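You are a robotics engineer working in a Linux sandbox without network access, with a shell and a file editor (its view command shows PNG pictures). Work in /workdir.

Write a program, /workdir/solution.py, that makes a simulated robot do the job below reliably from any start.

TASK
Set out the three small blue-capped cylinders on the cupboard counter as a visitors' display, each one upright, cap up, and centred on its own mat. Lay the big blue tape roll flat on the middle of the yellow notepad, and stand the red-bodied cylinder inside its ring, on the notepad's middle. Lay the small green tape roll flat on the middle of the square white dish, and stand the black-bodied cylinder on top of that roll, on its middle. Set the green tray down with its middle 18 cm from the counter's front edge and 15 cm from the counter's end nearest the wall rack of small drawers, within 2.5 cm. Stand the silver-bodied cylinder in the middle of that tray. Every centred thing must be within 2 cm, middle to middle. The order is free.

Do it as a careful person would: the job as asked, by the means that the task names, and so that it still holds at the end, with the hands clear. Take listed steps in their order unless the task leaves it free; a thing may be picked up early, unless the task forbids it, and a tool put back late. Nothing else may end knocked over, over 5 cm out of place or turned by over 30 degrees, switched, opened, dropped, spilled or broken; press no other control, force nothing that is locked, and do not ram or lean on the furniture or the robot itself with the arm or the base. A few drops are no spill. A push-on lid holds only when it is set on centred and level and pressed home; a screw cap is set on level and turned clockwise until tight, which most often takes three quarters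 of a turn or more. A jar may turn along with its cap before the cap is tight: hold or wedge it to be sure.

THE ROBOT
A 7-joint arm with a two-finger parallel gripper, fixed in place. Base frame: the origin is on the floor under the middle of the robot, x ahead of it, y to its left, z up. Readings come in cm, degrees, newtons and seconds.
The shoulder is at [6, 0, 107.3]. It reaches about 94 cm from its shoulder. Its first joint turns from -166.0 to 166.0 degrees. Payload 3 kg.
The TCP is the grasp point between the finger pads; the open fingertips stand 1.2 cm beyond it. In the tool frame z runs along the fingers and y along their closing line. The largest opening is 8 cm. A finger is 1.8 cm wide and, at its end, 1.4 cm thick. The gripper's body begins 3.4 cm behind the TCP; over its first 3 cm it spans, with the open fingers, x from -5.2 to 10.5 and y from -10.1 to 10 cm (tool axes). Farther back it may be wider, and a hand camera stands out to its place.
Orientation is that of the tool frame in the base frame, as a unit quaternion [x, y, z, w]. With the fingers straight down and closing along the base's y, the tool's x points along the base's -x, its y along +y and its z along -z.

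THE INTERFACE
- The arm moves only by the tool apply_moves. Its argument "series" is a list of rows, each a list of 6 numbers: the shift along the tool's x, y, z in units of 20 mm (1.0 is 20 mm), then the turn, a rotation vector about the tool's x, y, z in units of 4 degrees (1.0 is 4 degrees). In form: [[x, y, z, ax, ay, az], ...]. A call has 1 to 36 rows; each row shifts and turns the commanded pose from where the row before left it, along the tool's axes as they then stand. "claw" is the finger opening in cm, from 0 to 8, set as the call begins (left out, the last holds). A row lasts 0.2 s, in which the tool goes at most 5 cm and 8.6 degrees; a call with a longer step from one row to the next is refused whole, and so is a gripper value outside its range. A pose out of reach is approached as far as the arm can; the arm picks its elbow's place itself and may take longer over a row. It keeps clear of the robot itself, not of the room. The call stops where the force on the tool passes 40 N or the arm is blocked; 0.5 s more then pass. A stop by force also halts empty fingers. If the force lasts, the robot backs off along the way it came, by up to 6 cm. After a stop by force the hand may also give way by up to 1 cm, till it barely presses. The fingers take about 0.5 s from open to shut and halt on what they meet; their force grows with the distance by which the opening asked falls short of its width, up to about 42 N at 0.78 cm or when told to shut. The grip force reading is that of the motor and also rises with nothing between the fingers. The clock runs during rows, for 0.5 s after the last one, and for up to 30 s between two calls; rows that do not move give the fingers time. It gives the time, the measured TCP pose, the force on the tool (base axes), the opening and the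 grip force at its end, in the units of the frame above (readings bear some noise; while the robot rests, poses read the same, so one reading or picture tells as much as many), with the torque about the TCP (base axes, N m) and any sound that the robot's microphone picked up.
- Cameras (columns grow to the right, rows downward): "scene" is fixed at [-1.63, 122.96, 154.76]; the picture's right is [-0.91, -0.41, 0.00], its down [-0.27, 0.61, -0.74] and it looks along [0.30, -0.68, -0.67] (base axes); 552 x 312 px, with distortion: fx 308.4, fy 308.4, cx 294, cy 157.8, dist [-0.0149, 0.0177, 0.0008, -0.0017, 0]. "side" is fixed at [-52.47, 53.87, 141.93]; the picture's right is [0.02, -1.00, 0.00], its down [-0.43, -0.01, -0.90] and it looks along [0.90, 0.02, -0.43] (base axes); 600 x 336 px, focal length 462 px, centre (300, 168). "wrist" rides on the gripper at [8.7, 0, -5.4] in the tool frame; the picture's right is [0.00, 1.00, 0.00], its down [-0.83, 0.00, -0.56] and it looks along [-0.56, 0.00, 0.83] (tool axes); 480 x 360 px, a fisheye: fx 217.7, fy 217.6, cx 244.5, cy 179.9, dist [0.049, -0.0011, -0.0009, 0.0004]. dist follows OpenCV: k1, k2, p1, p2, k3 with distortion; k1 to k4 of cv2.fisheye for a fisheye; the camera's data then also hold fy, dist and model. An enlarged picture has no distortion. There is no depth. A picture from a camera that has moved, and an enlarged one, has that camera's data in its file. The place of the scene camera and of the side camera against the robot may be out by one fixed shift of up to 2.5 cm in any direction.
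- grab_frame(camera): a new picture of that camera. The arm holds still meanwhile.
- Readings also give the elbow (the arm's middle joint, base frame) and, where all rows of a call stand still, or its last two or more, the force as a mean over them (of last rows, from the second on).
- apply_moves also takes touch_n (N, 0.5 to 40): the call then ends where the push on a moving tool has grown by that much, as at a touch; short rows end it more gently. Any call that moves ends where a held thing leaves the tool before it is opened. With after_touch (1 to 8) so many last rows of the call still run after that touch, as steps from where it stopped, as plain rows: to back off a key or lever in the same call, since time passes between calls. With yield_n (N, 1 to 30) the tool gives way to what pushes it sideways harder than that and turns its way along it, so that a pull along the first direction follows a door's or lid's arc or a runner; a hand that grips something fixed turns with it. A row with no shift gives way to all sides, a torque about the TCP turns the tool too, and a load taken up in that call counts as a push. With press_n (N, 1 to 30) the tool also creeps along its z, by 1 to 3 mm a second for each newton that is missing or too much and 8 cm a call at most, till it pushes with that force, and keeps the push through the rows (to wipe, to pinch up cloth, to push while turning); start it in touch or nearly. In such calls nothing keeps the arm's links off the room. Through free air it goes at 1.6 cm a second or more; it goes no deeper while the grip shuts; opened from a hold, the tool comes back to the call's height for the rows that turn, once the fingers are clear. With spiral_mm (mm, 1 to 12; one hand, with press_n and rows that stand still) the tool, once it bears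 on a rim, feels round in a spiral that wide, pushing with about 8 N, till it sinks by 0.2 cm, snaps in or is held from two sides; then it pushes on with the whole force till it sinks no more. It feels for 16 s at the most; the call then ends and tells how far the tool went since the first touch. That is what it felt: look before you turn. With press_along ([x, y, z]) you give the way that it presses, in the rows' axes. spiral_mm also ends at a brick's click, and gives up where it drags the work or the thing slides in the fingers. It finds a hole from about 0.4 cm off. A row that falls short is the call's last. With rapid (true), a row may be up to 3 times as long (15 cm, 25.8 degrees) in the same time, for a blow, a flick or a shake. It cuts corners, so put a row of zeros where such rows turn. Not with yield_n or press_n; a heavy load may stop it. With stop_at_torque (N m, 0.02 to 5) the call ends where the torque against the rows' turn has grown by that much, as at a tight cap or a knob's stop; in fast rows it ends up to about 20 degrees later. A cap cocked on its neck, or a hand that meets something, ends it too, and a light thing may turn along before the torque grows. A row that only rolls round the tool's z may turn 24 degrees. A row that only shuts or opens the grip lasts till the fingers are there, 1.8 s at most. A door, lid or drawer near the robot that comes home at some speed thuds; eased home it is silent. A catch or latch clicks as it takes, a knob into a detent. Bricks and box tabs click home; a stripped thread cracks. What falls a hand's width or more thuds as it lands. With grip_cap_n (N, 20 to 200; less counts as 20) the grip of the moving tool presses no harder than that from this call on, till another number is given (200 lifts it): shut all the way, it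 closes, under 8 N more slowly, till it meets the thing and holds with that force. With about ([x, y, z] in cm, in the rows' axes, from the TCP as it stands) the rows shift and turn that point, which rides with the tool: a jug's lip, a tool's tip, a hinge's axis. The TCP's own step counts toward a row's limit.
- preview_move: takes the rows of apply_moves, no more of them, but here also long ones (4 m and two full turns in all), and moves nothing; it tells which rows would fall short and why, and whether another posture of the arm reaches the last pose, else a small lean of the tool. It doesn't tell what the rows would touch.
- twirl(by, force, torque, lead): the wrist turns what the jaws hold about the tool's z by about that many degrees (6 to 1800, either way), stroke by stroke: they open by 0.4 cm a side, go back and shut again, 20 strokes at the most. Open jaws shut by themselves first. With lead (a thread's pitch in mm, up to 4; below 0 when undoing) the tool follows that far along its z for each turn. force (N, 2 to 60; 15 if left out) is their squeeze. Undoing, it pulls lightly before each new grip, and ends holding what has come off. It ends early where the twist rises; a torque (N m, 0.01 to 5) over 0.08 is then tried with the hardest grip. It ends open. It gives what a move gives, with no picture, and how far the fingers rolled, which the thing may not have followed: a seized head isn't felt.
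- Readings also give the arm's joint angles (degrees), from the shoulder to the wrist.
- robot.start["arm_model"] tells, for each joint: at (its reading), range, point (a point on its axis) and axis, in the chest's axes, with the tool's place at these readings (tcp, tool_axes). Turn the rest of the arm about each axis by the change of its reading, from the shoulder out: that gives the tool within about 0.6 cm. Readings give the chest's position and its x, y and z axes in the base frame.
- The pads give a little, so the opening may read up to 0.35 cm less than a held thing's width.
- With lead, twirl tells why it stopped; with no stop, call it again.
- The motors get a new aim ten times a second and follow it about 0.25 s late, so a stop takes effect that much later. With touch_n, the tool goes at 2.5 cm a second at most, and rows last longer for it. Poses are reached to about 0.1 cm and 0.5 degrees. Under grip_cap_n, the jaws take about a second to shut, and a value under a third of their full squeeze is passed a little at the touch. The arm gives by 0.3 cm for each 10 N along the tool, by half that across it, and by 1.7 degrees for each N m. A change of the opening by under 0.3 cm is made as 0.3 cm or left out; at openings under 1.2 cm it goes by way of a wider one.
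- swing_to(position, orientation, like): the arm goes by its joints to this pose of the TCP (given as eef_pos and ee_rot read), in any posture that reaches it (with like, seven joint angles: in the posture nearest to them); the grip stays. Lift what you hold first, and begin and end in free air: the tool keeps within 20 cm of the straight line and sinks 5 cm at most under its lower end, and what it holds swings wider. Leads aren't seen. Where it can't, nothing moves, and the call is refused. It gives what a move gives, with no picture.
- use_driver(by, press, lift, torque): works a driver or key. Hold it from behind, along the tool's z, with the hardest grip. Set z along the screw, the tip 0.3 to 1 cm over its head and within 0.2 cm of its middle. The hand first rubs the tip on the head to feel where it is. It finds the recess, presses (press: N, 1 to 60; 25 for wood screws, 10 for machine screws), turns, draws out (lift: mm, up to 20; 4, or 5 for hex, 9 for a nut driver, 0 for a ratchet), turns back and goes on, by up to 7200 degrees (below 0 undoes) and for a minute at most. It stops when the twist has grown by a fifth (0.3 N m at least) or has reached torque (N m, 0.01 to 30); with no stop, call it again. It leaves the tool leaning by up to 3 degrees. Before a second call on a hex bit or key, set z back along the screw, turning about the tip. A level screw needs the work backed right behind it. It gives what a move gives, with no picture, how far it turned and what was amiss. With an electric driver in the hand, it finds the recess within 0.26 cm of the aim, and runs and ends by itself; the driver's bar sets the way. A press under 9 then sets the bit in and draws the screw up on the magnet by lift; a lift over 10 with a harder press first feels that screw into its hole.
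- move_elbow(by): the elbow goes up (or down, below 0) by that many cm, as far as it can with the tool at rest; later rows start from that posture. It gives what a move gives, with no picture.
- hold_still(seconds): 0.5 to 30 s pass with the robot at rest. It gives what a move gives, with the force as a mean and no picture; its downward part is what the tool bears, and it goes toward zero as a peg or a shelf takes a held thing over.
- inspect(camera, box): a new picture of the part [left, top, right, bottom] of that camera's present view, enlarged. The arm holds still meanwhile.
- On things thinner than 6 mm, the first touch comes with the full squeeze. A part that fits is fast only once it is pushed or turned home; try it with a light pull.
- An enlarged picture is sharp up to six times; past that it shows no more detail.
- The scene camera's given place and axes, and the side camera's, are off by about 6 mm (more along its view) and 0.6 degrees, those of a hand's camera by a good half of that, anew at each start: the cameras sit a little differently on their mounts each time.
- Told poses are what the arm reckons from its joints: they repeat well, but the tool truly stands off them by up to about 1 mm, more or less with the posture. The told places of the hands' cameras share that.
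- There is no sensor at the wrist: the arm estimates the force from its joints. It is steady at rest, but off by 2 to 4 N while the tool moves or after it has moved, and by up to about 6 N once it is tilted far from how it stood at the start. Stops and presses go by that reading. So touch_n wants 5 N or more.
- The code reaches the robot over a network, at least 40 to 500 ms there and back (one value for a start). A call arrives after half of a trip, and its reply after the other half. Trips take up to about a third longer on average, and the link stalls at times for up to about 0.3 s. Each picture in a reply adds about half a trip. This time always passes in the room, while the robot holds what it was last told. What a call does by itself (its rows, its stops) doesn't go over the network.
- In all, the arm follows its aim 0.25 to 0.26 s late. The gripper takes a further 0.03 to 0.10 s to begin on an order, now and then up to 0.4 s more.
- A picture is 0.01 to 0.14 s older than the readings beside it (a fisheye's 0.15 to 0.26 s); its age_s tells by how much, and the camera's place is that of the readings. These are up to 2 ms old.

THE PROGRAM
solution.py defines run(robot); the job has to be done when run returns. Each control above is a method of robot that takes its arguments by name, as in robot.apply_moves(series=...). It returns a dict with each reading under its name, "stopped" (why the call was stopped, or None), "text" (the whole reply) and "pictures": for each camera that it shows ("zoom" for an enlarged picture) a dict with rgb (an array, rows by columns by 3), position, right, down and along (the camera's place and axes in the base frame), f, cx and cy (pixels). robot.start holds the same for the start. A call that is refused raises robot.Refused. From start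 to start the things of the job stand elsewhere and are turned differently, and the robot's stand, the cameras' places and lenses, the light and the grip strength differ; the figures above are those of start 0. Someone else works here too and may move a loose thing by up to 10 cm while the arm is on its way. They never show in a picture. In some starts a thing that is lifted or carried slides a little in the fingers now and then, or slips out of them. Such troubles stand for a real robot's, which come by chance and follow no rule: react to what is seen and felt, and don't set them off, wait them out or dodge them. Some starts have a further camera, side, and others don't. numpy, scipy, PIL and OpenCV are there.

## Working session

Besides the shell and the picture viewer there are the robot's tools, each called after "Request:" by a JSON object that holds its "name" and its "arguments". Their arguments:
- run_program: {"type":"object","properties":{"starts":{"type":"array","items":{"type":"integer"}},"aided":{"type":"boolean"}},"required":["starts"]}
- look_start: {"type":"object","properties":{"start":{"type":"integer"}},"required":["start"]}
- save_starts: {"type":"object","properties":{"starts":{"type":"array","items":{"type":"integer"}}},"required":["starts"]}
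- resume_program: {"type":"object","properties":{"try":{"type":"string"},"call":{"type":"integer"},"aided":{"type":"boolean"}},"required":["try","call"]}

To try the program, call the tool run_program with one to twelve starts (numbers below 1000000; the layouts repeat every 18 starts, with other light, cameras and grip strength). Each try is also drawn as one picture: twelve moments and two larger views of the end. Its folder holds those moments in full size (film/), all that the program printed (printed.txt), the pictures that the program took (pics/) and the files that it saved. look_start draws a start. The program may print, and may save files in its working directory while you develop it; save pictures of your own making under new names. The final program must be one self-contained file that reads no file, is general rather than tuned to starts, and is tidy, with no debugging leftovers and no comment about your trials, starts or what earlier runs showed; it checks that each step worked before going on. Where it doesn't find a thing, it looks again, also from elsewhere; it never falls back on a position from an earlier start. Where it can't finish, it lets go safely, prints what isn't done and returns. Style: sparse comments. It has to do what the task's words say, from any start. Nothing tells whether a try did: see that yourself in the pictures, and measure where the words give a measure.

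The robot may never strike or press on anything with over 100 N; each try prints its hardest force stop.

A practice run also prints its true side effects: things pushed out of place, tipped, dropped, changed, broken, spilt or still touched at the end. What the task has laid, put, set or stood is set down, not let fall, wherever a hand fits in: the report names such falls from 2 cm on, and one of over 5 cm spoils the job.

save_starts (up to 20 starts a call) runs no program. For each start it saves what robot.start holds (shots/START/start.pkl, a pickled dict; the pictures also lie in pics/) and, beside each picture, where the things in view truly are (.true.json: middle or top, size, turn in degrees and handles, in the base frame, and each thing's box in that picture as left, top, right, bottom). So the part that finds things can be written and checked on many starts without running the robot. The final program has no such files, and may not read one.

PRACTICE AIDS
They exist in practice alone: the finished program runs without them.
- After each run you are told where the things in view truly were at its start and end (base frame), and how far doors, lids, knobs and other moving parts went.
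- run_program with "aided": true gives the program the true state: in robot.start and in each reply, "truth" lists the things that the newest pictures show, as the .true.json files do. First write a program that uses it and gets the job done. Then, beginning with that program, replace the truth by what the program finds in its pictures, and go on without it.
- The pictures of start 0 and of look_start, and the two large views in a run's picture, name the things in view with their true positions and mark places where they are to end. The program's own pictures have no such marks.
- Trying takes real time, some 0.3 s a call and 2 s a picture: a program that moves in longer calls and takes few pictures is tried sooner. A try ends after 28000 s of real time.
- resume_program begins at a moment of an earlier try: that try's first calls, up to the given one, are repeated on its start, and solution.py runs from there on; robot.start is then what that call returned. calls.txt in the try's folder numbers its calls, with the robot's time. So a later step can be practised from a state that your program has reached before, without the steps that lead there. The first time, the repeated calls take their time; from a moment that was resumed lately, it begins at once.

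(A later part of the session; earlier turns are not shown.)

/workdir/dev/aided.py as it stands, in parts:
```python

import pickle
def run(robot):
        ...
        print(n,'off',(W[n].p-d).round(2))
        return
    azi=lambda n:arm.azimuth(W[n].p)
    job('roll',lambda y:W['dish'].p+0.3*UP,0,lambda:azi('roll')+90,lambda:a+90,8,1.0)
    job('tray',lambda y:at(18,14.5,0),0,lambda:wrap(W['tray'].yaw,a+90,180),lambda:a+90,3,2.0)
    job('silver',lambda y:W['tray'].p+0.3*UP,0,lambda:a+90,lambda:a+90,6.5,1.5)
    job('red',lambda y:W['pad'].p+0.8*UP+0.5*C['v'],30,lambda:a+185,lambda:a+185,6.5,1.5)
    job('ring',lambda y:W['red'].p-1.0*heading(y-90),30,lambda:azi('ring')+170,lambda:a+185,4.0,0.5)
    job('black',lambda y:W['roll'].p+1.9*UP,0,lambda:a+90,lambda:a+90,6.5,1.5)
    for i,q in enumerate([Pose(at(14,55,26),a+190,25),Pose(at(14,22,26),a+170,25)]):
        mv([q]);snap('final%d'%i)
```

View /workdir/pics/a.png

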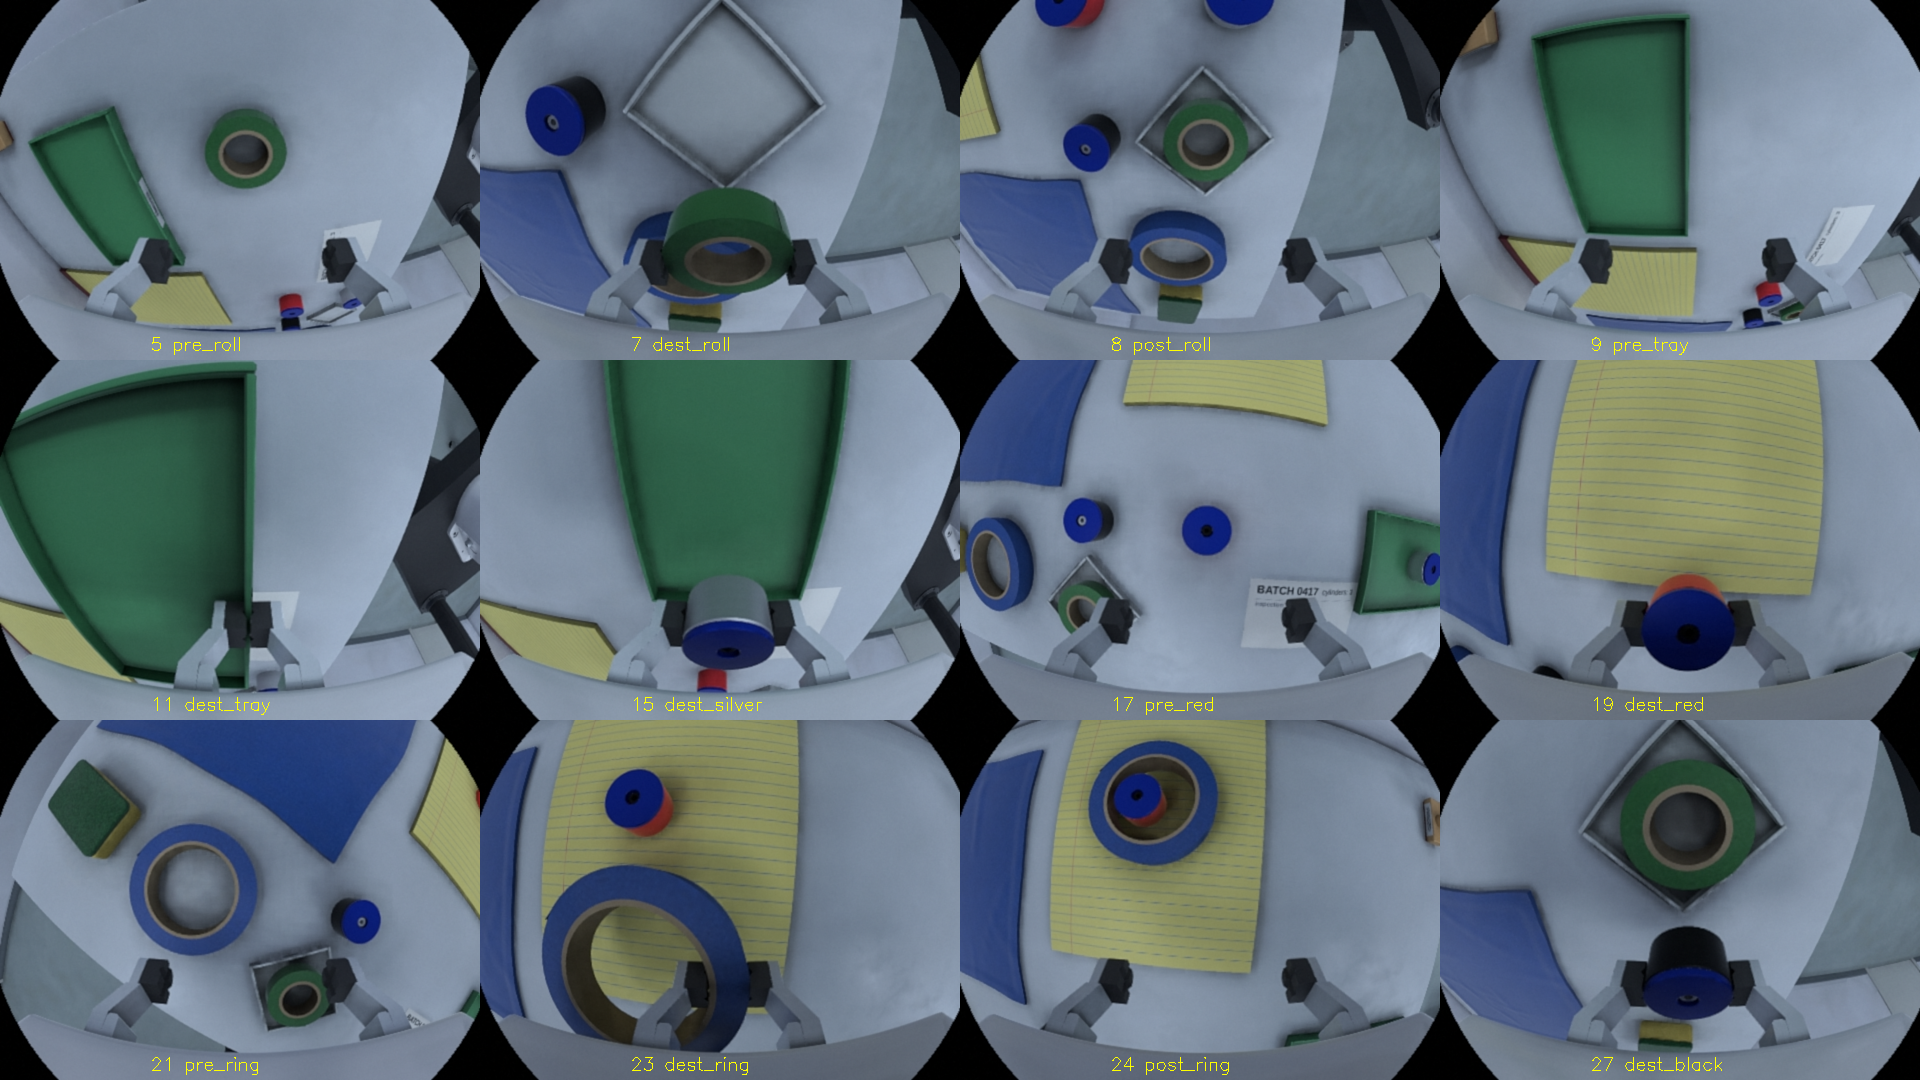

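```bash
cd /workdir && sed -i 's/^import pickle$/import pickle\ndef print(*a):\n    open("log.txt","a").write(" ".join(str(x) for x in a)+"\\n")/' dev/aided.py && sed -i "s/job('black',lambda y:W\['roll'\].p+1.9\*UP,0,lambda:a+90/job('black',lambda y:W['roll'].p+1.9*UP,0,lambda:a+160/" dev/aided.py && cat dev/geom.py dev/arm.py dev/aided.py > solution.py; python3 -c "import solution"
```

```text
(no output)
```

Request:
{"name": "run_program", "arguments": {"starts": [18,19,20,21,22,24,25,26,27,28], "aided": true}}

```text
start 18: the program ran to its end; ended at 216 s after 110 calls; force stops 0; side effects: none; picture: runs/006_start18/film.png
truly, at the start (base frame, cm): masking tape middle [11.3, 62.2, 90.7], turned -135.0 degrees; notepad middle [53.0, 67.2, 89.9], turned -45.0 degrees; finished large-bore cylinder middle [33.2, 48.8, 90.7], turned -135.0 degrees; insulating tape middle [48.0, 27.4, 90.4], turned 141.0 degrees; weighing dish top [15.8, 47.6, 89.8], turned 108.0 degrees; finished small-bore cylinder middle [25.5, 56.6, 90.7], turned -135.0 degrees; finished goods tray middle [66.6, 44.5, 90.2], turned -45.0 degrees; cupboard counter top [31.8, 53.0, 89.5], turned -135.0 degrees; finished large-bore cylinder middle [24.7, 41.7, 90.7], turned -135.0 degrees; finished goods tray top [66.6, 44.5, 89.8], turned -45.0 degrees; cylinder cap middle [24.7, 41.7, 92.0], turned -135.0 degrees; weighing dish middle [15.8, 47.6, 90.0], turned 108.0 degrees; cylinder cap middle [25.5, 56.6, 92.0], turned -135.0 degrees; cylinder cap middle [33.2, 48.8, 92.0], turned -135.0 degrees; batch card middle [35.4, 35.4, 89.7], its own corners [[28.2, 37.2, 89.5], [37.2, 28.2, 89.5], [42.5, 33.6, 89.5], [33.6, 42.5, 89.5]], 100% lying open; sponge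 middle [2.1, 72.8, 91.1]
truly, at the end (base frame, cm): masking tape middle [53.2, 67.0, 91.5], turned -159.0 degrees; notepad middle [53.0, 67.2, 89.9], turned -45.0 degrees; finished large-bore cylinder middle [52.5, 67.6, 91.5], turned -135.0 degrees; insulating tape middle [15.9, 47.5, 90.7], turned 152.0 degrees; weighing dish top [15.8, 47.6, 89.8], turned 108.0 degrees; finished small-bore cylinder middle [15.9, 47.6, 92.9], turned 155.0 degrees; finished goods tray middle [51.3, 28.1, 90.2], turned -45.0 degrees; cupboard counter top [31.8, 53.0, 89.5], turned -135.0 degrees; finished large-bore cylinder middle [51.4, 28.1, 91.0], turned -135.0 degrees; finished goods tray top [51.3, 28.1, 89.8], turned -45.0 degrees; cylinder cap middle [51.4, 28.1, 92.3], turned -135.0 degrees; batch card middle [35.4, 35.4, 89.7], its own corners [[28.2, 37.2, 89.5], [37.2, 28.2, 89.5], [42.5, 33.6, 89.5], [33.6, 42.5, 89.5]], 100% lying open; cylinder cap middle [15.9, 47.6, 94.2], turned 155.0 degrees; bolts drawer middle [72.7, 57.6, 114.1], slid to 0.0 (shut 0.0, open 10.5); pistons drawer middle [66.1, 64.2, 114.1], slid to 0.0 (shut 0.0, open 10.5); weighing dish middle [15.8, 47.6, 90.0], turned 108.0 degrees
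truly, parts that move: bolts drawer slides from 0 (shut) to 105 (open) mm: 0 at the start, 0 to 0 on the way, 0 at the end; pistons drawer slides from 0 (shut) to 105 (open) mm: 0 at the start, 0 to 0 on the way, 0 at the end; rework drawer slides from 0 (shut) to 105 (open) mm: 0 at the start, 0 to 0 on the way, 0 at the end; springs drawer slides from 0 (shut) to 105 (open) mm: 0 at the start, 0 to 0 on the way, 0 at the end

start 19: the program ran to its end; ended at 231 s after 110 calls; force stops 0; side effects: none; picture: runs/006_start19/film.png
truly, at the start (base frame, cm): masking tape middle [-0.1, 57.9, 90.7], turned -57.0 degrees; notepad middle [45.9, 67.2, 89.9], turned -45.0 degrees; finished large-bore cylinder middle [26.2, 48.8, 90.7], turned -135.0 degrees; insulating tape middle [41.3, 26.0, 90.4], turned -117.0 degrees; weighing dish top [9.9, 49.5, 89.8], turned -135.0 degrees; finished small-bore cylinder middle [18.4, 56.6, 90.7], turned -135.0 degrees; finished goods tray middle [57.3, 44.6, 90.2], turned -45.0 degrees; cupboard counter top [24.7, 53.0, 89.5], turned -135.0 degrees; finished large-bore cylinder middle [17.7, 41.7, 90.7], turned -135.0 degrees; finished goods tray top [57.3, 44.6, 89.8], turned -45.0 degrees; cylinder cap middle [26.2, 48.8, 92.0], turned -135.0 degrees; cylinder cap middle [17.7, 41.7, 92.0], turned -135.0 degrees; large piston middle [17.7, 41.7, 91.0], turned 165.0 degrees; batch card middle [28.3, 35.4, 89.7], its own corners [[21.1, 37.2, 89.5], [30.1, 28.2, 89.5], [35.4, 33.6, 89.5], [26.5, 42.5, 89.5]], 100% lying open; cylinder cap middle [18.4, 56.6, 92.0], turned -135.0 degrees; small piston middle [18.4, 56.6, 91.0], turned -165.0 degrees
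truly, at the end (base frame, cm): masking tape middle [46.3, 66.9, 91.5], turned -93.0 degrees; notepad middle [45.9, 67.2, 89.9], turned -45.0 degrees; finished large-bore cylinder middle [45.5, 67.5, 91.5], turned -136.0 degrees; insulating tape middle [9.9, 49.5, 90.7], turned -109.0 degrees; weighing dish top [9.9, 49.6, 89.8], turned -135.0 degrees; finished small-bore cylinder middle [9.9, 49.5, 92.9], turned 155.0 degrees; finished goods tray middle [44.3, 27.9, 90.2], turned -45.0 degrees; cupboard counter top [24.7, 53.0, 89.5], turned -135.0 degrees; finished large-bore cylinder middle [44.3, 27.9, 91.0], turned -135.0 degrees; finished goods tray top [44.3, 27.9, 89.8], turned -45.0 degrees; cylinder cap middle [44.3, 27.9, 92.3], turned -135.0 degrees; batch card middle [28.3, 35.4, 89.7], its own corners [[21.1, 37.2, 89.5], [30.1, 28.2, 89.5], [35.4, 33.6, 89.5], [26.5, 42.5, 89.5]], 100% lying open; cylinder cap middle [9.9, 49.5, 94.2], turned 155.0 degrees; bolts drawer middle [65.6, 57.6, 114.1], slid to 0.0 (shut 0.0, open 10.5); pistons drawer middle [59.0, 64.3, 114.1], slid to 0.0 (shut 0.0, open 10.5); weighing dish middle [9.9, 49.6, 90.0], turned -135.0 degrees
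truly, parts that move: bolts drawer slides from 0 (shut) to 105 (open) mm: 0 at the start, 0 to 0 on the way, 0 at the end; pistons drawer slides from 0 (shut) to 105 (open) mm: 0 at the start, 0 to 0 on the way, 0 at the end; rework drawer slides from 0 (shut) to 105 (open) mm: 0 at the start, 0 to 0 on the way, 0 at the end; springs drawer slides from 0 (shut) to 105 (open) mm: 0 at the start, 0 to 0 on the way, 0 at the end

start 20: the program ran to its end; ended at 210 s after 110 calls; force stops 0; side effects: none; picture: runs/006_start20/film.png
truly, at the start (base frame, cm): masking tape middle [0.7, 58.7, 90.7], turned -135.0 degrees; notepad middle [39.2, 64.0, 89.9], turned -40.0 degrees; finished large-bore cylinder middle [22.6, 45.3, 90.7], turned -135.0 degrees; insulating tape middle [32.4, 39.9, 90.4], turned -132.0 degrees; weighing dish top [3.4, 43.7, 89.8], turned 126.0 degrees; finished small-bore cylinder middle [14.8, 53.0, 90.7], turned -135.0 degrees; finished goods tray middle [53.6, 43.1, 90.2], turned -45.0 degrees; cupboard counter top [21.2, 49.5, 89.5], turned -135.0 degrees; finished large-bore cylinder middle [14.1, 38.2, 90.7], turned -135.0 degrees; finished goods tray top [53.6, 43.1, 89.8], turned -45.0 degrees; cylinder cap middle [22.6, 45.3, 92.0], turned -135.0 degrees; cylinder cap middle [14.8, 53.0, 92.0], turned -135.0 degrees; cylinder cap middle [14.1, 38.2, 92.0], turned -135.0 degrees; small piston middle [14.8, 53.0, 91.0], turned -165.0 degrees; springs drawer middle [48.8, 67.4, 114.1], slid to 0.0 (shut 0.0, open 10.5); large piston middle [14.1, 38.2, 91.0], turned 165.0 degrees
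truly, at the end (base frame, cm): masking tape middle [39.5, 63.6, 91.5], turned -170.0 degrees; notepad middle [39.2, 64.0, 89.9], turned -40.0 degrees; finished large-bore cylinder middle [38.8, 64.3, 91.5], turned -136.0 degrees; insulating tape middle [3.4, 43.8, 90.7], turned -144.0 degrees; weighing dish top [3.4, 43.8, 89.8], turned 126.0 degrees; finished small-bore cylinder middle [3.4, 43.8, 92.9], turned 155.0 degrees; finished goods tray middle [40.8, 24.5, 90.2], turned -45.0 degrees; cupboard counter top [21.2, 49.5, 89.5], turned -135.0 degrees; finished large-bore cylinder middle [40.8, 24.5, 91.0], turned -135.0 degrees; finished goods tray top [40.8, 24.5, 89.8], turned -45.0 degrees; cylinder cap middle [40.8, 24.5, 92.3], turned -135.0 degrees; batch card middle [24.7, 31.8, 89.7], its own corners [[17.6, 33.6, 89.5], [26.5, 24.6, 89.5], [31.9, 30.0, 89.5], [22.9, 39.0, 89.5]], 100% lying open; cylinder cap middle [3.4, 43.8, 94.2], turned 155.0 degrees; bolts drawer middle [62.1, 54.1, 114.1], slid to 0.0 (shut 0.0, open 10.5); pistons drawer middle [55.5, 60.7, 114.1], slid to 0.0 (shut 0.0, open 10.5); rework drawer middle [68.8, 47.4, 114.1], slid to 0.0 (shut 0.0, open 10.5)
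truly, parts that move: springs drawer slides from 0 (shut) to 105 (open) mm: 0 at the start, 0 to 0 on the way, 0 at the end; rework drawer slides from 0 (shut) to 105 (open) mm: 0 at the start, 0 to 0 on the way, 0 at the end; bolts drawer slides from 0 (shut) to 105 (open) mm: 0 at the start, 0 to 0 on the way, 0 at the end; pistons drawer slides from 0 (shut) to 105 (open) mm: 0 at the start, 0 to 0 on the way, 0 at the end

start 21: the program ran to its end; ended at 200 s after 107 calls; force stops 0; side effects: none; picture: runs/006_start21/film.png
truly, at the start (base frame, cm): masking tape middle [49.6, 35.7, 90.7], turned -88.0 degrees; notepad middle [77.6, 13.2, 89.9], turned -87.0 degrees; finished large-bore cylinder middle [53.0, 11.0, 90.7], turned 180.0 degrees; insulating tape middle [58.4, -5.5, 90.4], turned -87.0 degrees; weighing dish top [37.0, 29.9, 89.8], turned -101.0 degrees; finished small-bore cylinder middle [53.0, 22.0, 90.7], turned 180.0 degrees; finished goods tray middle [71.2, -16.0, 90.2], turned -90.0 degrees; cupboard counter top [55.0, 15.0, 89.5], turned 180.0 degrees; finished large-bore cylinder middle [42.0, 12.0, 90.7], turned 180.0 degrees; finished goods tray top [71.2, -16.0, 89.8], turned -90.0 degrees; batch card middle [45.0, 0.0, 89.7], its own corners [[41.2, 6.3, 89.5], [41.2, -6.4, 89.5], [48.8, -6.4, 89.5], [48.8, 6.3, 89.5]], 100% lying open; cylinder cap middle [53.0, 11.0, 92.0], turned 180.0 degrees; cylinder cap middle [42.0, 12.0, 92.0], turned 180.0 degrees; large piston middle [42.0, 12.0, 91.0], turned 120.0 degrees; bolts drawer middle [87.2, -10.7, 114.1], slid to 0.0 (shut 0.0, open 10.5); rework drawer middle [87.1, -20.1, 114.1], slid to 0.0 (shut 0.0, open 10.5)
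truly, at the end (base frame, cm): masking tape middle [77.7, 12.7, 91.5], turned -113.0 degrees; notepad middle [77.6, 13.2, 89.9], turned -87.0 degrees; finished large-bore cylinder middle [77.6, 13.7, 91.5], turned 179.0 degrees; insulating tape middle [56.4, -11.1, 90.5], turned -85.0 degrees; weighing dish top [37.0, 29.9, 89.8], turned -101.0 degrees; finished small-bore cylinder middle [50.7, -12.6, 92.3], turned 110.0 degrees; finished goods tray middle [51.2, -16.5, 91.6], turned -89.0 degrees; cupboard counter top [55.0, 15.0, 89.5], turned 180.0 degrees; finished large-bore cylinder middle [50.8, -16.6, 92.3], turned -178.0 degrees; finished goods tray top [51.3, -16.5, 91.2], turned -89.0 degrees; cylinder cap middle [50.4, -12.6, 93.6], turned 110.0 degrees; cylinder cap middle [50.5, -16.6, 93.6], turned -178.0 degrees; batch card middle [45.0, 0.0, 89.7], its own corners [[41.2, 6.3, 89.5], [41.2, -6.4, 89.5], [48.8, -6.4, 89.5], [48.8, 6.3, 89.5]], 100% lying open; bolts drawer middle [87.2, -10.7, 114.1], slid to 0.0 (shut 0.0, open 10.5); pistons drawer middle [87.2, -1.3, 114.1], slid to 0.0 (shut 0.0, open 10.5); rework drawer middle [87.1, -20.1, 114.1], slid to 0.0 (shut 0.0, open 10.5)
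truly, parts that move: bolts drawer slides from 0 (shut) to 105 (open) mm: 0 at the start, 0 to 0 on the way, 0 at the end; rework drawer slides from 0 (shut) to 105 (open) mm: 0 at the start, 0 to 0 on the way, 0 at the end; pistons drawer slides from 0 (shut) to 105 (open) mm: 0 at the start, 0 to 0 on the way, 0 at the end; springs drawer slides from 0 (shut) to 105 (open) mm: 0 at the start, 0 to 0 on the way, 0 at the end

start 22: the program ran to its end; ended at 226 s after 110 calls; force stops 0; side effects: none; picture: runs/006_start22/film.png
truly, at the start (base frame, cm): masking tape middle [45.4, 41.1, 90.7], turned -10.0 degrees; notepad middle [78.6, 16.1, 89.9], turned -84.0 degrees; finished large-bore cylinder middle [53.0, 16.0, 90.7], turned 180.0 degrees; insulating tape middle [37.1, 4.1, 90.4], turned 5.0 degrees; weighing dish top [36.9, 25.4, 89.8], turned 100.0 degrees; finished small-bore cylinder middle [53.0, 27.0, 90.7], turned -180.0 degrees; finished goods tray middle [72.2, -9.8, 90.2], turned -90.0 degrees; cupboard counter top [55.0, 20.0, 89.5], turned -180.0 degrees; finished large-bore cylinder middle [42.0, 17.0, 90.7], turned -180.0 degrees; finished goods tray top [72.2, -9.8, 89.8], turned -90.0 degrees; cylinder cap middle [53.0, 27.0, 92.0], turned 180.0 degrees; cylinder cap middle [42.0, 17.0, 92.0], turned 180.0 degrees; weighing dish middle [36.9, 25.4, 90.0], turned 100.0 degrees; cylinder cap middle [53.0, 16.0, 92.0], turned 180.0 degrees; sponge middle [48.0, 55.0, 91.1]; batch card middle [45.0, 5.0, 89.7], its own corners [[41.2, 11.3, 89.5], [41.2, -1.3, 89.5], [48.8, -1.3, 89.5], [48.8, 11.3, 89.5]], 100% lying open
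truly, at the end (base frame, cm): masking tape middle [78.7, 15.5, 91.5], turned -41.0 degrees; notepad middle [78.6, 16.1, 89.9], turned -84.0 degrees; finished large-bore cylinder middle [78.6, 16.6, 91.5], turned 179.0 degrees; insulating tape middle [37.0, 25.5, 90.7], turned -3.0 degrees; weighing dish top [37.0, 25.5, 89.8], turned 100.0 degrees; finished small-bore cylinder middle [36.9, 25.6, 92.9], turned 110.0 degrees; finished goods tray middle [51.1, -11.4, 90.2], turned -90.0 degrees; cupboard counter top [55.0, 20.0, 89.5], turned -180.0 degrees; finished large-bore cylinder middle [51.1, -11.4, 91.0], turned -180.0 degrees; finished goods tray top [51.1, -11.4, 89.8], turned -90.0 degrees; cylinder cap middle [51.1, -11.4, 92.3], turned -180.0 degrees; batch card middle [45.0, 5.0, 89.7], its own corners [[41.2, 11.3, 89.5], [41.2, -1.3, 89.5], [48.8, -1.3, 89.5], [48.8, 11.3, 89.5]], 100% lying open; cylinder cap middle [36.9, 25.6, 94.2], turned 110.0 degrees; weighing dish middle [37.0, 25.5, 90.0], turned 100.0 degrees; bolts drawer middle [87.2, -5.7, 114.1], slid to 0.0 (shut 0.0, open 10.5); pistons drawer middle [87.2, 3.7, 114.1], slid to 0.0 (shut 0.0, open 10.5)
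truly, parts that move: bolts drawer slides from 0 (shut) to 105 (open) mm: 0 at the start, 0 to 0 on the way, 0 at the end; rework drawer slides from 0 (shut) to 105 (open) mm: 0 at the start, 0 to 0 on the way, 0 at the end; pistons drawer slides from 0 (shut) to 105 (open) mm: 0 at the start, 0 to 0 on the way, 0 at the end; springs drawer slides from 0 (shut) to 105 (open) mm: 0 at the start, 0 to 0 on the way, 0 at the end

start 24: the program ran to its end; ended at 211 s after 110 calls; force stops 0; side effects: none; picture: runs/006_start24/film.png
truly, at the start (base frame, cm): masking tape middle [40.4, 46.7, 90.7], turned 175.0 degrees; notepad middle [75.0, 20.0, 89.9], turned -90.0 degrees; finished large-bore cylinder middle [48.0, 21.0, 90.7], turned 180.0 degrees; insulating tape middle [39.9, -6.5, 90.4], turned -74.0 degrees; weighing dish top [33.8, 33.7, 89.8], turned 96.0 degrees; finished small-bore cylinder middle [48.0, 32.0, 90.7], turned 180.0 degrees; finished goods tray middle [65.1, -2.8, 90.2], turned -90.0 degrees; cupboard counter top [50.0, 25.0, 89.5], turned 180.0 degrees; finished large-bore cylinder middle [37.0, 22.0, 90.7], turned 180.0 degrees; finished goods tray top [65.1, -2.8, 89.8], turned -90.0 degrees; batch card middle [40.0, 10.0, 89.7], its own corners [[36.2, 16.3, 89.5], [36.2, 3.6, 89.5], [43.8, 3.6, 89.5], [43.8, 16.3, 89.5]], 100% lying open; rework drawer middle [82.2, -10.1, 114.1], slid to 0.0 (shut 0.0, open 10.5); bolts drawer middle [82.2, -0.7, 114.1], slid to 0.0 (shut 0.0, open 10.5); cylinder cap middle [48.0, 21.0, 92.0], turned 180.0 degrees; pistons drawer middle [82.2, 8.7, 114.1], slid to 0.0 (shut 0.0, open 10.5); rubber stamp middle [80.0, -16.0, 93.3], turned 180.0 degrees
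truly, at the end (base frame, cm): masking tape middle [75.1, 19.4, 91.5], turned 135.0 degrees; notepad middle [75.0, 20.0, 89.9], turned -90.0 degrees; finished large-bore cylinder middle [74.9, 20.5, 91.5], turned 180.0 degrees; insulating tape middle [33.8, 33.7, 90.7], turned -64.0 degrees; weighing dish top [33.8, 33.7, 89.8], turned 96.0 degrees; finished small-bore cylinder middle [33.9, 33.7, 92.9], turned 110.0 degrees; finished goods tray middle [46.0, -6.6, 90.2], turned -90.0 degrees; cupboard counter top [50.0, 25.0, 89.5], turned 180.0 degrees; finished large-bore cylinder middle [46.1, -6.6, 91.0], turned 180.0 degrees; finished goods tray top [46.0, -6.6, 89.8], turned -90.0 degrees; cylinder cap middle [46.1, -6.6, 92.3], turned 180.0 degrees; batch card middle [40.0, 10.0, 89.7], its own corners [[36.2, 16.3, 89.5], [36.2, 3.6, 89.5], [43.8, 3.6, 89.5], [43.8, 16.3, 89.5]], 100% lying open; cylinder cap middle [33.9, 33.7, 94.2], turned 110.0 degrees; bolts drawer middle [82.2, -0.7, 114.1], slid to 0.0 (shut 0.0, open 10.5); pistons drawer middle [82.2, 8.7, 114.1], slid to 0.0 (shut 0.0, open 10.5); rework drawer middle [82.2, -10.1, 114.1], slid to 0.0 (shut 0.0, open 10.5)
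truly, parts that move: rework drawer slides from 0 (shut) to 105 (open) mm: 0 at the start, 0 to 0 on the way, 0 at the end; bolts drawer slides from 0 (shut) to 105 (open) mm: 0 at the start, 0 to 0 on the way, 0 at the end; pistons drawer slides from 0 (shut) to 105 (open) mm: 0 at the start, 0 to 0 on the way, 0 at the end; springs drawer slides from 0 (shut) to 105 (open) mm: 0 at the start, 0 to 0 on the way, 0 at the end

start 25: the program crashed; ended at 157 s after 95 calls; force stops 0; side effects: none; picture: runs/006_start25/film.png
truly, at the start (base frame, cm): masking tape middle [1.3, 59.5, 90.7], turned 130.0 degrees; notepad middle [46.0, 67.2, 89.9], turned -45.0 degrees; finished large-bore cylinder middle [26.2, 48.8, 90.7], turned -135.0 degrees; insulating tape middle [42.3, 37.9, 90.4], turned -116.0 degrees; weighing dish top [10.6, 46.7, 89.8], turned 113.0 degrees; finished small-bore cylinder middle [18.4, 56.6, 90.7], turned -135.0 degrees; finished goods tray middle [57.1, 42.0, 90.2], turned -45.0 degrees; cupboard counter top [24.7, 53.0, 89.5], turned -135.0 degrees; finished large-bore cylinder middle [17.7, 41.7, 90.7], turned -135.0 degrees; finished goods tray top [57.1, 42.0, 89.8], turned -45.0 degrees; weighing dish middle [10.6, 46.7, 90.0], turned 113.0 degrees; cylinder cap middle [17.7, 41.7, 92.0], turned -135.0 degrees; cylinder cap middle [18.4, 56.6, 92.0], turned -135.0 degrees; sponge middle [-4.9, 72.8, 91.1]; cylinder cap middle [26.2, 48.8, 92.0], turned -135.0 degrees
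truly, at the end (base frame, cm): masking tape middle [1.3, 59.5, 90.7], turned 130.0 degrees; notepad middle [46.0, 67.2, 89.9], turned -45.0 degrees; finished large-bore cylinder middle [26.2, 48.8, 90.7], turned -135.0 degrees; insulating tape middle [10.5, 46.8, 90.7], turned -118.0 degrees; weighing dish top [10.6, 46.8, 89.8], turned 113.0 degrees; finished small-bore cylinder middle [18.4, 56.6, 90.7], turned -135.0 degrees; finished goods tray middle [44.3, 27.9, 90.2], turned -45.0 degrees; cupboard counter top [24.7, 53.0, 89.5], turned -135.0 degrees; finished large-bore cylinder middle [17.7, 41.7, 90.7], turned -135.0 degrees; finished goods tray top [44.3, 27.9, 89.8], turned -45.0 degrees; cylinder cap middle [26.2, 48.8, 92.0], turned -135.0 degrees; batch card middle [28.3, 35.4, 89.7], its own corners [[21.1, 37.2, 89.5], [30.1, 28.2, 89.5], [35.5, 33.6, 89.5], [26.5, 42.5, 89.5]], 100% lying open; cylinder cap middle [18.4, 56.6, 92.0], turned -135.0 degrees; cylinder cap middle [17.7, 41.7, 92.0], turned -135.0 degrees; weighing dish middle [10.6, 46.8, 90.0], turned 113.0 degrees; springs drawer middle [52.4, 70.9, 114.1], slid to 0.0 (shut 0.0, open 10.5)
truly, parts that move: bolts drawer slides from 0 (shut) to 105 (open) mm: 0 at the start, 0 to 0 on the way, 0 at the end; rework drawer slides from 0 (shut) to 105 (open) mm: 0 at the start, 0 to 0 on the way, 0 at the end; pistons drawer slides from 0 (shut) to 105 (open) mm: 0 at the start, 0 to 0 on the way, 0 at the end; springs drawer slides from 0 (shut) to 105 (open) mm: 0 at the start, 0 to 0 on the way, 0 at the end
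Traceback (most recent call last):
  File "solution.py", line 298, in run
    job('ring',lambda y:W['red'].p-1.0*heading(y-90),30,lambda:azi('ring')+170,lambda:a+185,4.0,0.5)
    ~~~^^^^^^^^^^^^^^^^^^^^^^^^^^^^^^^^^^^^^^^^^^^^^^^^^^^^^^^^^^^^^^^^^^^^^^^^^^^^^^^^^^^^^^^^^^^^^
  File "solution.py", line 276, in job
    if mv([g.shifted(4.3*UP)],pace=1.5): C['held']=None;arm.grip(8);continue
       ~~^^^^^^^^^^^^^^^^^^^^^^^^^^^^^^
  File "solution.py", line 251, in mv
    s=arm.move(path,**kw)
  File "solution.py", line 211, in move
    stopped = self.send(rows + [[0.0] * 6], **options)
  File "solution.py", line 193, in send
    self.state = self.robot.apply_moves(series=rows[first:first + 36], **options)
                 ~~~~~~~~~~~~~~~~~~~~~~^^^^^^^^^^^^^^^^^^^^^^^^^^^^^^^^^^^^^^^^^^
Refused: row 1 steps farther than a row can; nothing moved

start 26: the program ran to its end; ended at 210 s after 110 calls; force stops 0; side effects: none; picture: runs/006_start26/film.png
truly, at the start (base frame, cm): masking tape middle [7.8, 63.8, 90.7], turned -42.0 degrees; notepad middle [46.9, 71.3, 89.9], turned 141.0 degrees; finished large-bore cylinder middle [29.7, 52.3, 90.7], turned -135.0 degrees; insulating tape middle [47.8, 40.0, 90.4], turned 153.0 degrees; weighing dish top [13.0, 50.3, 89.8], turned 16.0 degrees; finished small-bore cylinder middle [21.9, 60.1, 90.7], turned -135.0 degrees; finished goods tray middle [59.2, 46.9, 90.2], turned -45.0 degrees; cupboard counter top [28.3, 56.6, 89.5], turned -135.0 degrees; finished large-bore cylinder middle [21.2, 45.3, 90.7], turned -135.0 degrees; finished goods tray top [59.2, 46.9, 89.8], turned -45.0 degrees; batch card middle [31.8, 38.9, 89.7], its own corners [[24.7, 40.7, 89.5], [33.6, 31.7, 89.5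], [39.0, 37.1, 89.5], [30.0, 46.1, 89.5]], 100% lying open
truly, at the end (base frame, cm): masking tape middle [47.4, 71.0, 91.5], turned -70.0 degrees; notepad middle [46.9, 71.3, 89.9], turned 141.0 degrees; finished large-bore cylinder middle [46.6, 71.7, 91.5], turned -136.0 degrees; insulating tape middle [12.9, 50.4, 90.7], turned 154.0 degrees; weighing dish top [13.0, 50.4, 89.8], turned 16.0 degrees; finished small-bore cylinder middle [12.9, 50.4, 92.9], turned 156.0 degrees; finished goods tray middle [47.9, 31.6, 90.2], turned -45.0 degrees; cupboard counter top [28.3, 56.6, 89.5], turned -135.0 degrees; finished large-bore cylinder middle [47.9, 31.6, 91.0], turned -135.0 degrees; finished goods tray top [47.9, 31.6, 89.8], turned -45.0 degrees; cylinder cap middle [47.9, 31.6, 92.3], turned -135.0 degrees; batch card middle [31.8, 38.9, 89.7], its own corners [[24.7, 40.7, 89.5], [33.6, 31.7, 89.5], [39.0, 37.1, 89.5], [30.0, 46.1, 89.5]], 100% lying open; cylinder cap middle [12.9, 50.4, 94.2], turned 156.0 degrees; bolts drawer middle [69.2, 61.1, 114.1], slid to 0.0 (shut 0.0, open 10.5); weighing dish middle [13.0, 50.4, 90.0], turned 16.0 degrees; pistons drawer middle [62.5, 67.8, 114.1], slid to 0.0 (shut 0.0, open 10.5)
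truly, parts that move: bolts drawer slides from 0 (shut) to 105 (open) mm: 0 at the start, 0 to 0 on the way, 0 at the end; rework drawer slides from 0 (shut) to 105 (open) mm: 0 at the start, 0 to 0 on the way, 0 at the end; pistons drawer slides from 0 (shut) to 105 (open) mm: 0 at the start, 0 to 0 on the way, 0 at the end; springs drawer slides from 0 (shut) to 105 (open) mm: 0 at the start, 0 to 0 on the way, 0 at the end

start 27: the program ran to its end; ended at 219 s after 110 calls; force stops 0; side effects: none; picture: runs/006_start27/film.png
truly, at the start (base frame, cm): masking tape middle [36.6, 39.1, 90.7], turned 78.0 degrees; notepad middle [66.7, 15.2, 89.9], turned -88.0 degrees; finished large-bore cylinder middle [48.0, 16.0, 90.7], turned 180.0 degrees; insulating tape middle [52.1, -16.0, 90.4], turned 121.0 degrees; weighing dish top [32.6, 26.1, 89.8], turned -73.0 degrees; finished small-bore cylinder middle [48.0, 27.0, 90.7], turned 180.0 degrees; finished goods tray middle [68.6, -10.2, 90.2], turned -90.0 degrees; cupboard counter top [50.0, 20.0, 89.5], turned 180.0 degrees; finished large-bore cylinder middle [37.0, 17.0, 90.7], turned 180.0 degrees; finished goods tray top [68.6, -10.2, 89.8], turned -90.0 degrees; cylinder cap middle [48.0, 27.0, 92.0], turned 180.0 degrees; cylinder cap middle [48.0, 16.0, 92.0], turned 180.0 degrees; cylinder cap middle [37.0, 17.0, 92.0], turned 180.0 degrees; weighing dish middle [32.6, 26.1, 90.0], turned -73.0 degrees; large piston middle [37.0, 17.0, 91.0], turned 120.0 degrees; batch card middle [40.0, 5.0, 89.7], its own corners [[36.2, 11.3, 89.5], [36.2, -1.4, 89.5], [43.8, -1.4, 89.5], [43.8, 11.3, 89.5]], 100% lying open
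truly, at the end (base frame, cm): masking tape middle [66.9, 14.5, 91.5], turned 43.0 degrees; notepad middle [66.7, 15.2, 89.9], turned -88.0 degrees; finished large-bore cylinder middle [66.7, 15.6, 91.5], turned 180.0 degrees; insulating tape middle [32.7, 26.2, 90.7], turned 140.0 degrees; weighing dish top [32.7, 26.1, 89.8], turned -73.0 degrees; finished small-bore cylinder middle [32.8, 26.4, 92.9], turned 110.0 degrees; finished goods tray middle [46.2, -11.7, 90.2], turned -90.0 degrees; cupboard counter top [50.0, 20.0, 89.5], turned 180.0 degrees; finished large-bore cylinder middle [46.2, -11.8, 91.0], turned 180.0 degrees; finished goods tray top [46.2, -11.7, 89.8], turned -90.0 degrees; cylinder cap middle [46.2, -11.8, 92.3], turned 180.0 degrees; batch card middle [40.0, 5.0, 89.7], its own corners [[36.2, 11.3, 89.5], [36.2, -1.4, 89.5], [43.8, -1.4, 89.5], [43.8, 11.3, 89.5]], 100% lying open; cylinder cap middle [32.8, 26.4, 94.2], turned 110.0 degrees; cylinder cap middle [66.7, 15.6, 92.8], turned 180.0 degrees; bolts drawer middle [82.2, -5.7, 114.1], slid to 0.0 (shut 0.0, open 10.5); weighing dish middle [32.7, 26.1, 90.0], turned -73.0 degrees
truly, parts that move: rework drawer slides from 0 (shut) to 105 (open) mm: 0 at the start, 0 to 0 on the way, 0 at the end; bolts drawer slides from 0 (shut) to 105 (open) mm: 0 at the start, 0 to 0 on the way, 0 at the end; pistons drawer slides from 0 (shut) to 105 (open) mm: 0 at the start, 0 to 0 on the way, 0 at the end; springs drawer slides from 0 (shut) to 105 (open) mm: 0 at the start, 0 to 0 on the way, 0 at the end

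start 28: the program ran to its end; ended at 215 s after 110 calls; force stops 0; side effects: none; picture: runs/006_start28/film.png
truly, at the start (base frame, cm): masking tape middle [7.8, 65.8, 90.7], turned -135.0 degrees; notepad middle [49.5, 70.7, 89.9], turned -45.0 degrees; finished large-bore cylinder middle [29.7, 52.3, 90.7], turned -135.0 degrees; insulating tape middle [37.7, 47.3, 90.4], turned 53.0 degrees; weighing dish top [12.3, 49.6, 89.8], turned -169.0 degrees; finished small-bore cylinder middle [21.9, 60.1, 90.7], turned -135.0 degrees; finished goods tray middle [63.0, 49.4, 90.2], turned -45.0 degrees; cupboard counter top [28.3, 56.6, 89.5], turned -135.0 degrees; finished large-bore cylinder middle [21.2, 45.3, 90.7], turned -135.0 degrees; finished goods tray top [63.0, 49.4, 89.8], turned -45.0 degrees; batch card middle [31.8, 38.9, 89.7], its own corners [[24.6, 40.7, 89.5], [33.6, 31.7, 89.5], [39.0, 37.1, 89.5], [30.0, 46.1, 89.5]], 100% lying open
truly, at the end (base frame, cm): masking tape middle [50.0, 70.5, 91.5], turned -163.0 degrees; notepad middle [49.5, 70.7, 89.9], turned -45.0 degrees; finished large-bore cylinder middle [49.2, 71.2, 91.5], turned -135.0 degrees; insulating tape middle [12.3, 49.7, 90.7], turned 42.0 degrees; weighing dish top [12.3, 49.7, 89.8], turned -169.0 degrees; finished small-bore cylinder middle [12.3, 49.7, 92.9], turned 156.0 degrees; finished goods tray middle [47.8, 31.6, 90.2], turned -45.0 degrees; cupboard counter top [28.3, 56.6, 89.5], turned -135.0 degrees; finished large-bore cylinder middle [47.8, 31.6, 91.0], turned -135.0 degrees; finished goods tray top [47.8, 31.6, 89.8], turned -45.0 degrees; cylinder cap middle [47.8, 31.6, 92.3], turned -135.0 degrees; batch card middle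 [31.8, 38.9, 89.7], its own corners [[24.6, 40.7, 89.5], [33.6, 31.7, 89.5], [39.0, 37.1, 89.5], [30.0, 46.1, 89.5]], 100% lying open; cylinder cap middle [12.3, 49.7, 94.2], turned 156.0 degrees; bolts drawer middle [69.2, 61.1, 114.1], slid to 0.0 (shut 0.0, open 10.5); weighing dish middle [12.3, 49.7, 90.0], turned -169.0 degrees; pistons drawer middle [62.5, 67.8, 114.1], slid to 0.0 (shut 0.0, open 10.5)
truly, parts that move: pistons drawer slides from 0 (shut) to 105 (open) mm: 0 at the start, 0 to 0 on the way, 0 at the end; bolts drawer slides from 0 (shut) to 105 (open) mm: 0 at the start, 0 to 0 on the way, 0 at the end; rework drawer slides from 0 (shut) to 105 (open) mm: 0 at the start, 0 to 0 on the way, 0 at the end; springs drawer slides from 0 (shut) to 105 (open) mm: 0 at the start, 0 to 0 on the way, 0 at the end
```

```bash
cd /workdir; head -14 runs/006_start21/log.txt | cut -c1-260; echo; grep -v "^t:\|^e\|^con\|^torq\|^fing\|^gras\|^chest" runs/006_start25/log.txt | cut -c1-220 | sed -n 12,40p; grep -h MOVED runs/006_*/log.txt; for s in 18 19 20 22 24 26 27 28; do echo $s; grep "in hand" runs/006_start$s/log.txt | sed 's/.*in hand//' | awk '{printf "%s|", $0}' | tr -s ' ' | cut -c1-420; echo; done
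```

```text
roll down None [0.02 0.05 0.01] [1.8, -0.8, -0.4] 31.2
roll gap 0.0 17.3 [1.8, -0.8, -0.4]
roll in hand [-2.13 -5.66 -6.4 ] 0.0 []
roll in hand [ 19.32 -47.03  -6.79] 0.0 []
roll set None [-0.02 -0.08 -0.31] [3.1, -1.3, -0.8] [28.0, -4.5, 16.2, 150.2, 2.0, 34.1, -47.6] 49.6
   MOVED roll [37.  29.9 89.8] [ 56.2 -11.2  89.5] at post_roll 54.6
roll off [ 19.2 -41.1  -0.3]
tray down None [ 0.03  0.01 -0.07] [0.8, -0.8, 0.8] 64.9
tray gap 0.25 24.7 [0.8, -0.8, 0.8]
tray in hand [ 5.62 -0.02 -1.67] 0.25 []
tray in hand [ 5.59 -0.03 -1.79] 0.25 []
tray set stopped in row 9: the force on the tool changed by as much as was asked; the commanded pose now lies on the row's line, as far along as the tool got [0.04 0.02 0.93] [1.6, 0.2, 2.0] [-3.4, -6.0, -19.8, 150.9, -1.9, 34.0, -111.8] 77.1
tray off [0.1 0.  0. ]
silver down None [-0.01  0.05 -0.02] [1.3, -1.6, -1.2] 90.0

tray off [0.15 0.   0.  ]
   STOP fell short [ 19.40710678 -15.04710678   0.03      ] 91.0 [163.7, 34.3, -122.9, 147.7, 34.1, 57.5, -119.3]
   STOP fell short [ 18.64 -14.26   5.24] 92.4 [163.8, 34.3, -122.8, 147.6, 34.3, 57.5, -119.2]
silver down fell short [ 18.64 -14.26   9.24] [0.1, 0.8, -0.8] 94.2
silver gap 0.0 34.6 [0.1, 0.5, -0.9]
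   STOP fell short [ 18.64 -14.26   4.94] 96.6 [163.8, 34.3, -122.8, 147.6, 34.3, 57.5, -119.2]
   STOP fell short [ 1.93471068e+01 -1.49671068e+01 -1.00000000e-02] 99.6 [163.5, 34.1, -122.6, 147.3, 33.9, 58.0, -119.0]
   STOP fell short [ 18.65 -14.26   5.24] 101.0 [163.5, 34.1, -122.6, 147.3, 33.9, 58.0, -119.0]
silver down fell short [ 18.45 -14.12   9.17] [-0.5, 1.7, -0.4] 103.0
silver gap 0.0 30.8 [-0.8, 1.8, -0.7]
   STOP fell short [ 18.39 -14.04   4.78] 105.6 [163.7, 34.1, -122.2, 147.5, 34.2, 57.8, -118.7]
   STOP fell short [ 19.03710678 -14.75710678  -0.17      ] 108.6 [163.8, 34.3, -122.3, 147.6, 34.3, 57.9, -118.8]
   STOP fell short [ 18.34 -14.05   5.08] 110.0 [163.8, 34.3, -122.3, 147.6, 34.3, 57.9, -118.8]
silver down fell short [ 18.34 -14.05   9.08] [-0.5, 1.1, -1.0] 111.8
silver gap 0.0 30.6 [-0.4, 1.1, -0.9]
   STOP fell short [ 18.34 -14.05   4.78] 114.4 [163.8, 34.3, -122.3, 147.6, 34.3, 57.9, -118.8]
   STOP fell short [ 12.49756858 -17.97091556  -0.17      ] 117.4 [163.8, 34.3, -122.3, 147.6, 34.3, 57.9, -118.8]
   STOP fell short [  9.93641814 -21.03509333   4.87019238] 118.8 [163.8, 34.3, -122.3, 147.6, 34.3, 57.9, -118.8]
red down fell short [ 11.54 -19.68   7.92] [0.6, 0.1, 0.0] 121.8
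red gap 0.0 34.2 [0.8, 0.2, 0.0]
   STOP stopped in row 6: the arm was blocked (arm near the robot's body); the commanded pose is now the measured one [  9.70641814 -16.50509333   3.06019238] 125.4 t: 125.4
joint angles: [162.1, 31.9, -112.6, 145.7, 30.0, 49.1, -130.3]
joints allow a turn about the tool's z of: [0.0, -80.0]
stops so far: 1
stopped in row 6: the arm was blocked (arm near the robot's body); the commanded pose is now the measured one
   STOP fell short [ 12.29756858 -13.48091556  -0.78      ] 128.2 [163.6, 32.0, -114.7, 145.2, 28.9, 50.3, -129.8]
   STOP fell short [  9.65641814 -16.46509333   4.22019238] 129.6 [163.7, 32.1, -114.6, 145.2, 29.0, 50.4, -129.7]
red down fell short [  9.6  -16.38   8.27] [-0.8, 1.2, -0.4] 130.6
red gap 0.0 34.0 [-0.7, 1.0, -0.7]
   MOVED roll [37.  29.9 89.8] [ 56.2 -11.2  89.5] at post_roll 54.6
   MOVED black [ 56.4 -11.1  91.4] [ 50.7 -12.6  90.5] at post_black 190.8
18
 [ 0.02 -0.09 -2.07] 5.96 [('insulating tape', 1)]| [ 0.07 -0.06 -2.04] 5.96 []| [ 3.89 4.04 -1.83] 0.24 []| [ 3.91 4. -1.9 ] 0.24 [('finished goods tray', 1)]| [ 0.01 0.03 -1.76] 3.98 []| [ 0.07 0.03 -1.71] 3.98 []| [ 0. 0.08 -1.99] 3.93 [('finished large-bore cylinder', 1), ('cylinder cap', 1), ('large piston', 1)]| [ 0.02 0.13 -1.95] 3.93 []| [-4.48 1.39 -2.24] 1.92 []| [-3.51 3.09 -2.2 ] 1.92 []| [-0.11 0.07 -1.7

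19
 [-0.07 -0.03 -2.21] 6.1 []| [-0.04 0.03 -2.24] 6.1 []| [ 3.97 3.91 -1.75] 0.25 []| [ 3.94 3.88 -1.86] 0.25 [('finished goods tray', 1)]| [-0.04 -0.02 -1.78] 3.98 []| [-0.01 0.03 -1.74] 3.98 []| [ 0.1 0.12 -1.93] 3.95 []| [ 0.06 0.13 -2.03] 3.95 []| [-4.62 0.55 -2.26] 1.85 [('masking tape', 1)]| [-3.4 3.07 -2.13] 1.85 []| [-0.09 -0.04 -1.73] 3.95 []| [-0.04 -0.02 -1.72] 3.95 []|

20
 [ 0. 0.01 -2.07] 6.04 []| [ 0.02 0. -2.13] 6.04 []| [ 4.02 3.96 -1.86] 0.23 [('finished goods tray', 1)]| [ 3.93 3.9 -1.72] 0.23 []| [ 0.06 -0.05 -1.74] 3.95 []| [-0.02 0.01 -1.7 ] 3.95 []| [ 0.09 0.03 -2.02] 3.91 []| [ 0.06 0.05 -2.01] 3.95 []| [-4.56 0.52 -2.1 ] 1.75 []| [-3.5 3.07 -2.12] 1.75 []| [-0.02 0.03 -1.83] 3.91 []| [-0.05 -0.04 -1.86] 3.91 []|

22
 [-0.01 0.04 -2.19] 6.1 []| [-0.03 0.02 -2.16] 6.1 []| [ 5.56 -0.05 -1.77] 0.22 []| [ 5.58 -0.01 -1.8 ] 0.22 []| [-0.04 0.06 -1.77] 3.96 []| [-0.06 -0.01 -1.73] 3.96 []| [ 0.2 -0.06 -1.96] 3.92 []| [ 0.2 0.05 -1.9 ] 3.92 []| [-2.59 3.85 -2.22] 1.63 []| [-0.28 4.58 -2.27] 1.63 []| [-0.05 -0.05 -1.76] 3.92 []| [ 0.06 0.03 -1.76] 3.92 []|

24
 [-0.04 -0.03 -2.09] 6.12 [('insulating tape', 1)]| [ 0. -0.07 -2.14] 6.12 [('insulating tape', 1)]| [ 5.59 -0.03 -1.76] 0.24 []| [ 5.63 -0.01 -1.73] 0.24 []| [ 0.06 0. -1.75] 3.96 []| [-0.05 0.03 -1.7 ] 3.96 []| [ 0.17 -0.01 -1.95] 3.96 [('finished large-bore cylinder', 1), ('large piston', 1)]| [ 0.13 0.06 -1.98] 3.96 []| [-3.01 3.46 -2.26] 1.73 []| [-0.16 4.61 -2.26] 1.73 []| [-0.01 0. -1.73] 3.94 [('finished smal

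26
 [-0.05 -0.01 -2.2 ] 5.99 []| [-0.04 -0.01 -2.17] 5.99 []| [ 4.01 3.95 -1.75] 0.24 []| [ 4.02 3.88 -1.86] 0.24 []| [ 0.06 0. -1.72] 3.97 []| [ 0.03 -0.03 -1.76] 3.97 [('finished large-bore cylinder', 1), ('large piston', 1), ('cylinder cap', 1)]| [ 0.13 0.14 -1.95] 3.94 []| [ 0.16 0.18 -1.96] 3.94 [('finished large-bore cylinder', 1), ('cylinder cap', 1), ('large piston', 1)]| [-4.48 1.01 -2.23] 1.92 [('masking tape'

27
 [ 0.05 0.04 -2.07] 6.05 []| [ 0.1 0.08 -2.19] 6.05 [('insulating tape', 1)]| [ 5.59 -0.13 -1.87] 0.26 [('finished goods tray', 1)]| [ 5.59 -0.1 -1.86] 0.26 [('finished goods tray', 1)]| [ 0.01 -0.11 -1.85] 3.97 [('finished large-bore cylinder', 1), ('large piston', 1), ('cylinder cap', 1)]| [ 0.01 -0.19 -1.85] 3.97 []| [ 0.13 -0.03 -1.97] 3.94 [('cylinder cap', 1)]| [ 0.12 -0.09 -2. ] 3.94 []| [-2.9 3.51 -2.21] 1.89

28
 [-0.05 0.03 -2.14] 6.09 []| [ 0.01 0.12 -2.17] 6.09 []| [ 3.92 4.02 -1.88] 0.2 [('finished goods tray', 1)]| [ 4.02 3.98 -2.17] 0.2 [('finished goods tray', 1)]| [ 0.03 -0.01 -1.68] 3.97 []| [-0.01 0.01 -1.61] 3.97 [('finished large-bore cylinder', 1), ('large piston', 1), ('cylinder cap', 1)]| [ 0.06 0.14 -1.97] 3.94 []| [ 0.07 0.21 -1.94] 3.94 []| [-4.53 1.02 -2.29] 1.91 [('masking tape', 1)]| [-3.49 2.99 -2.17] 1
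```

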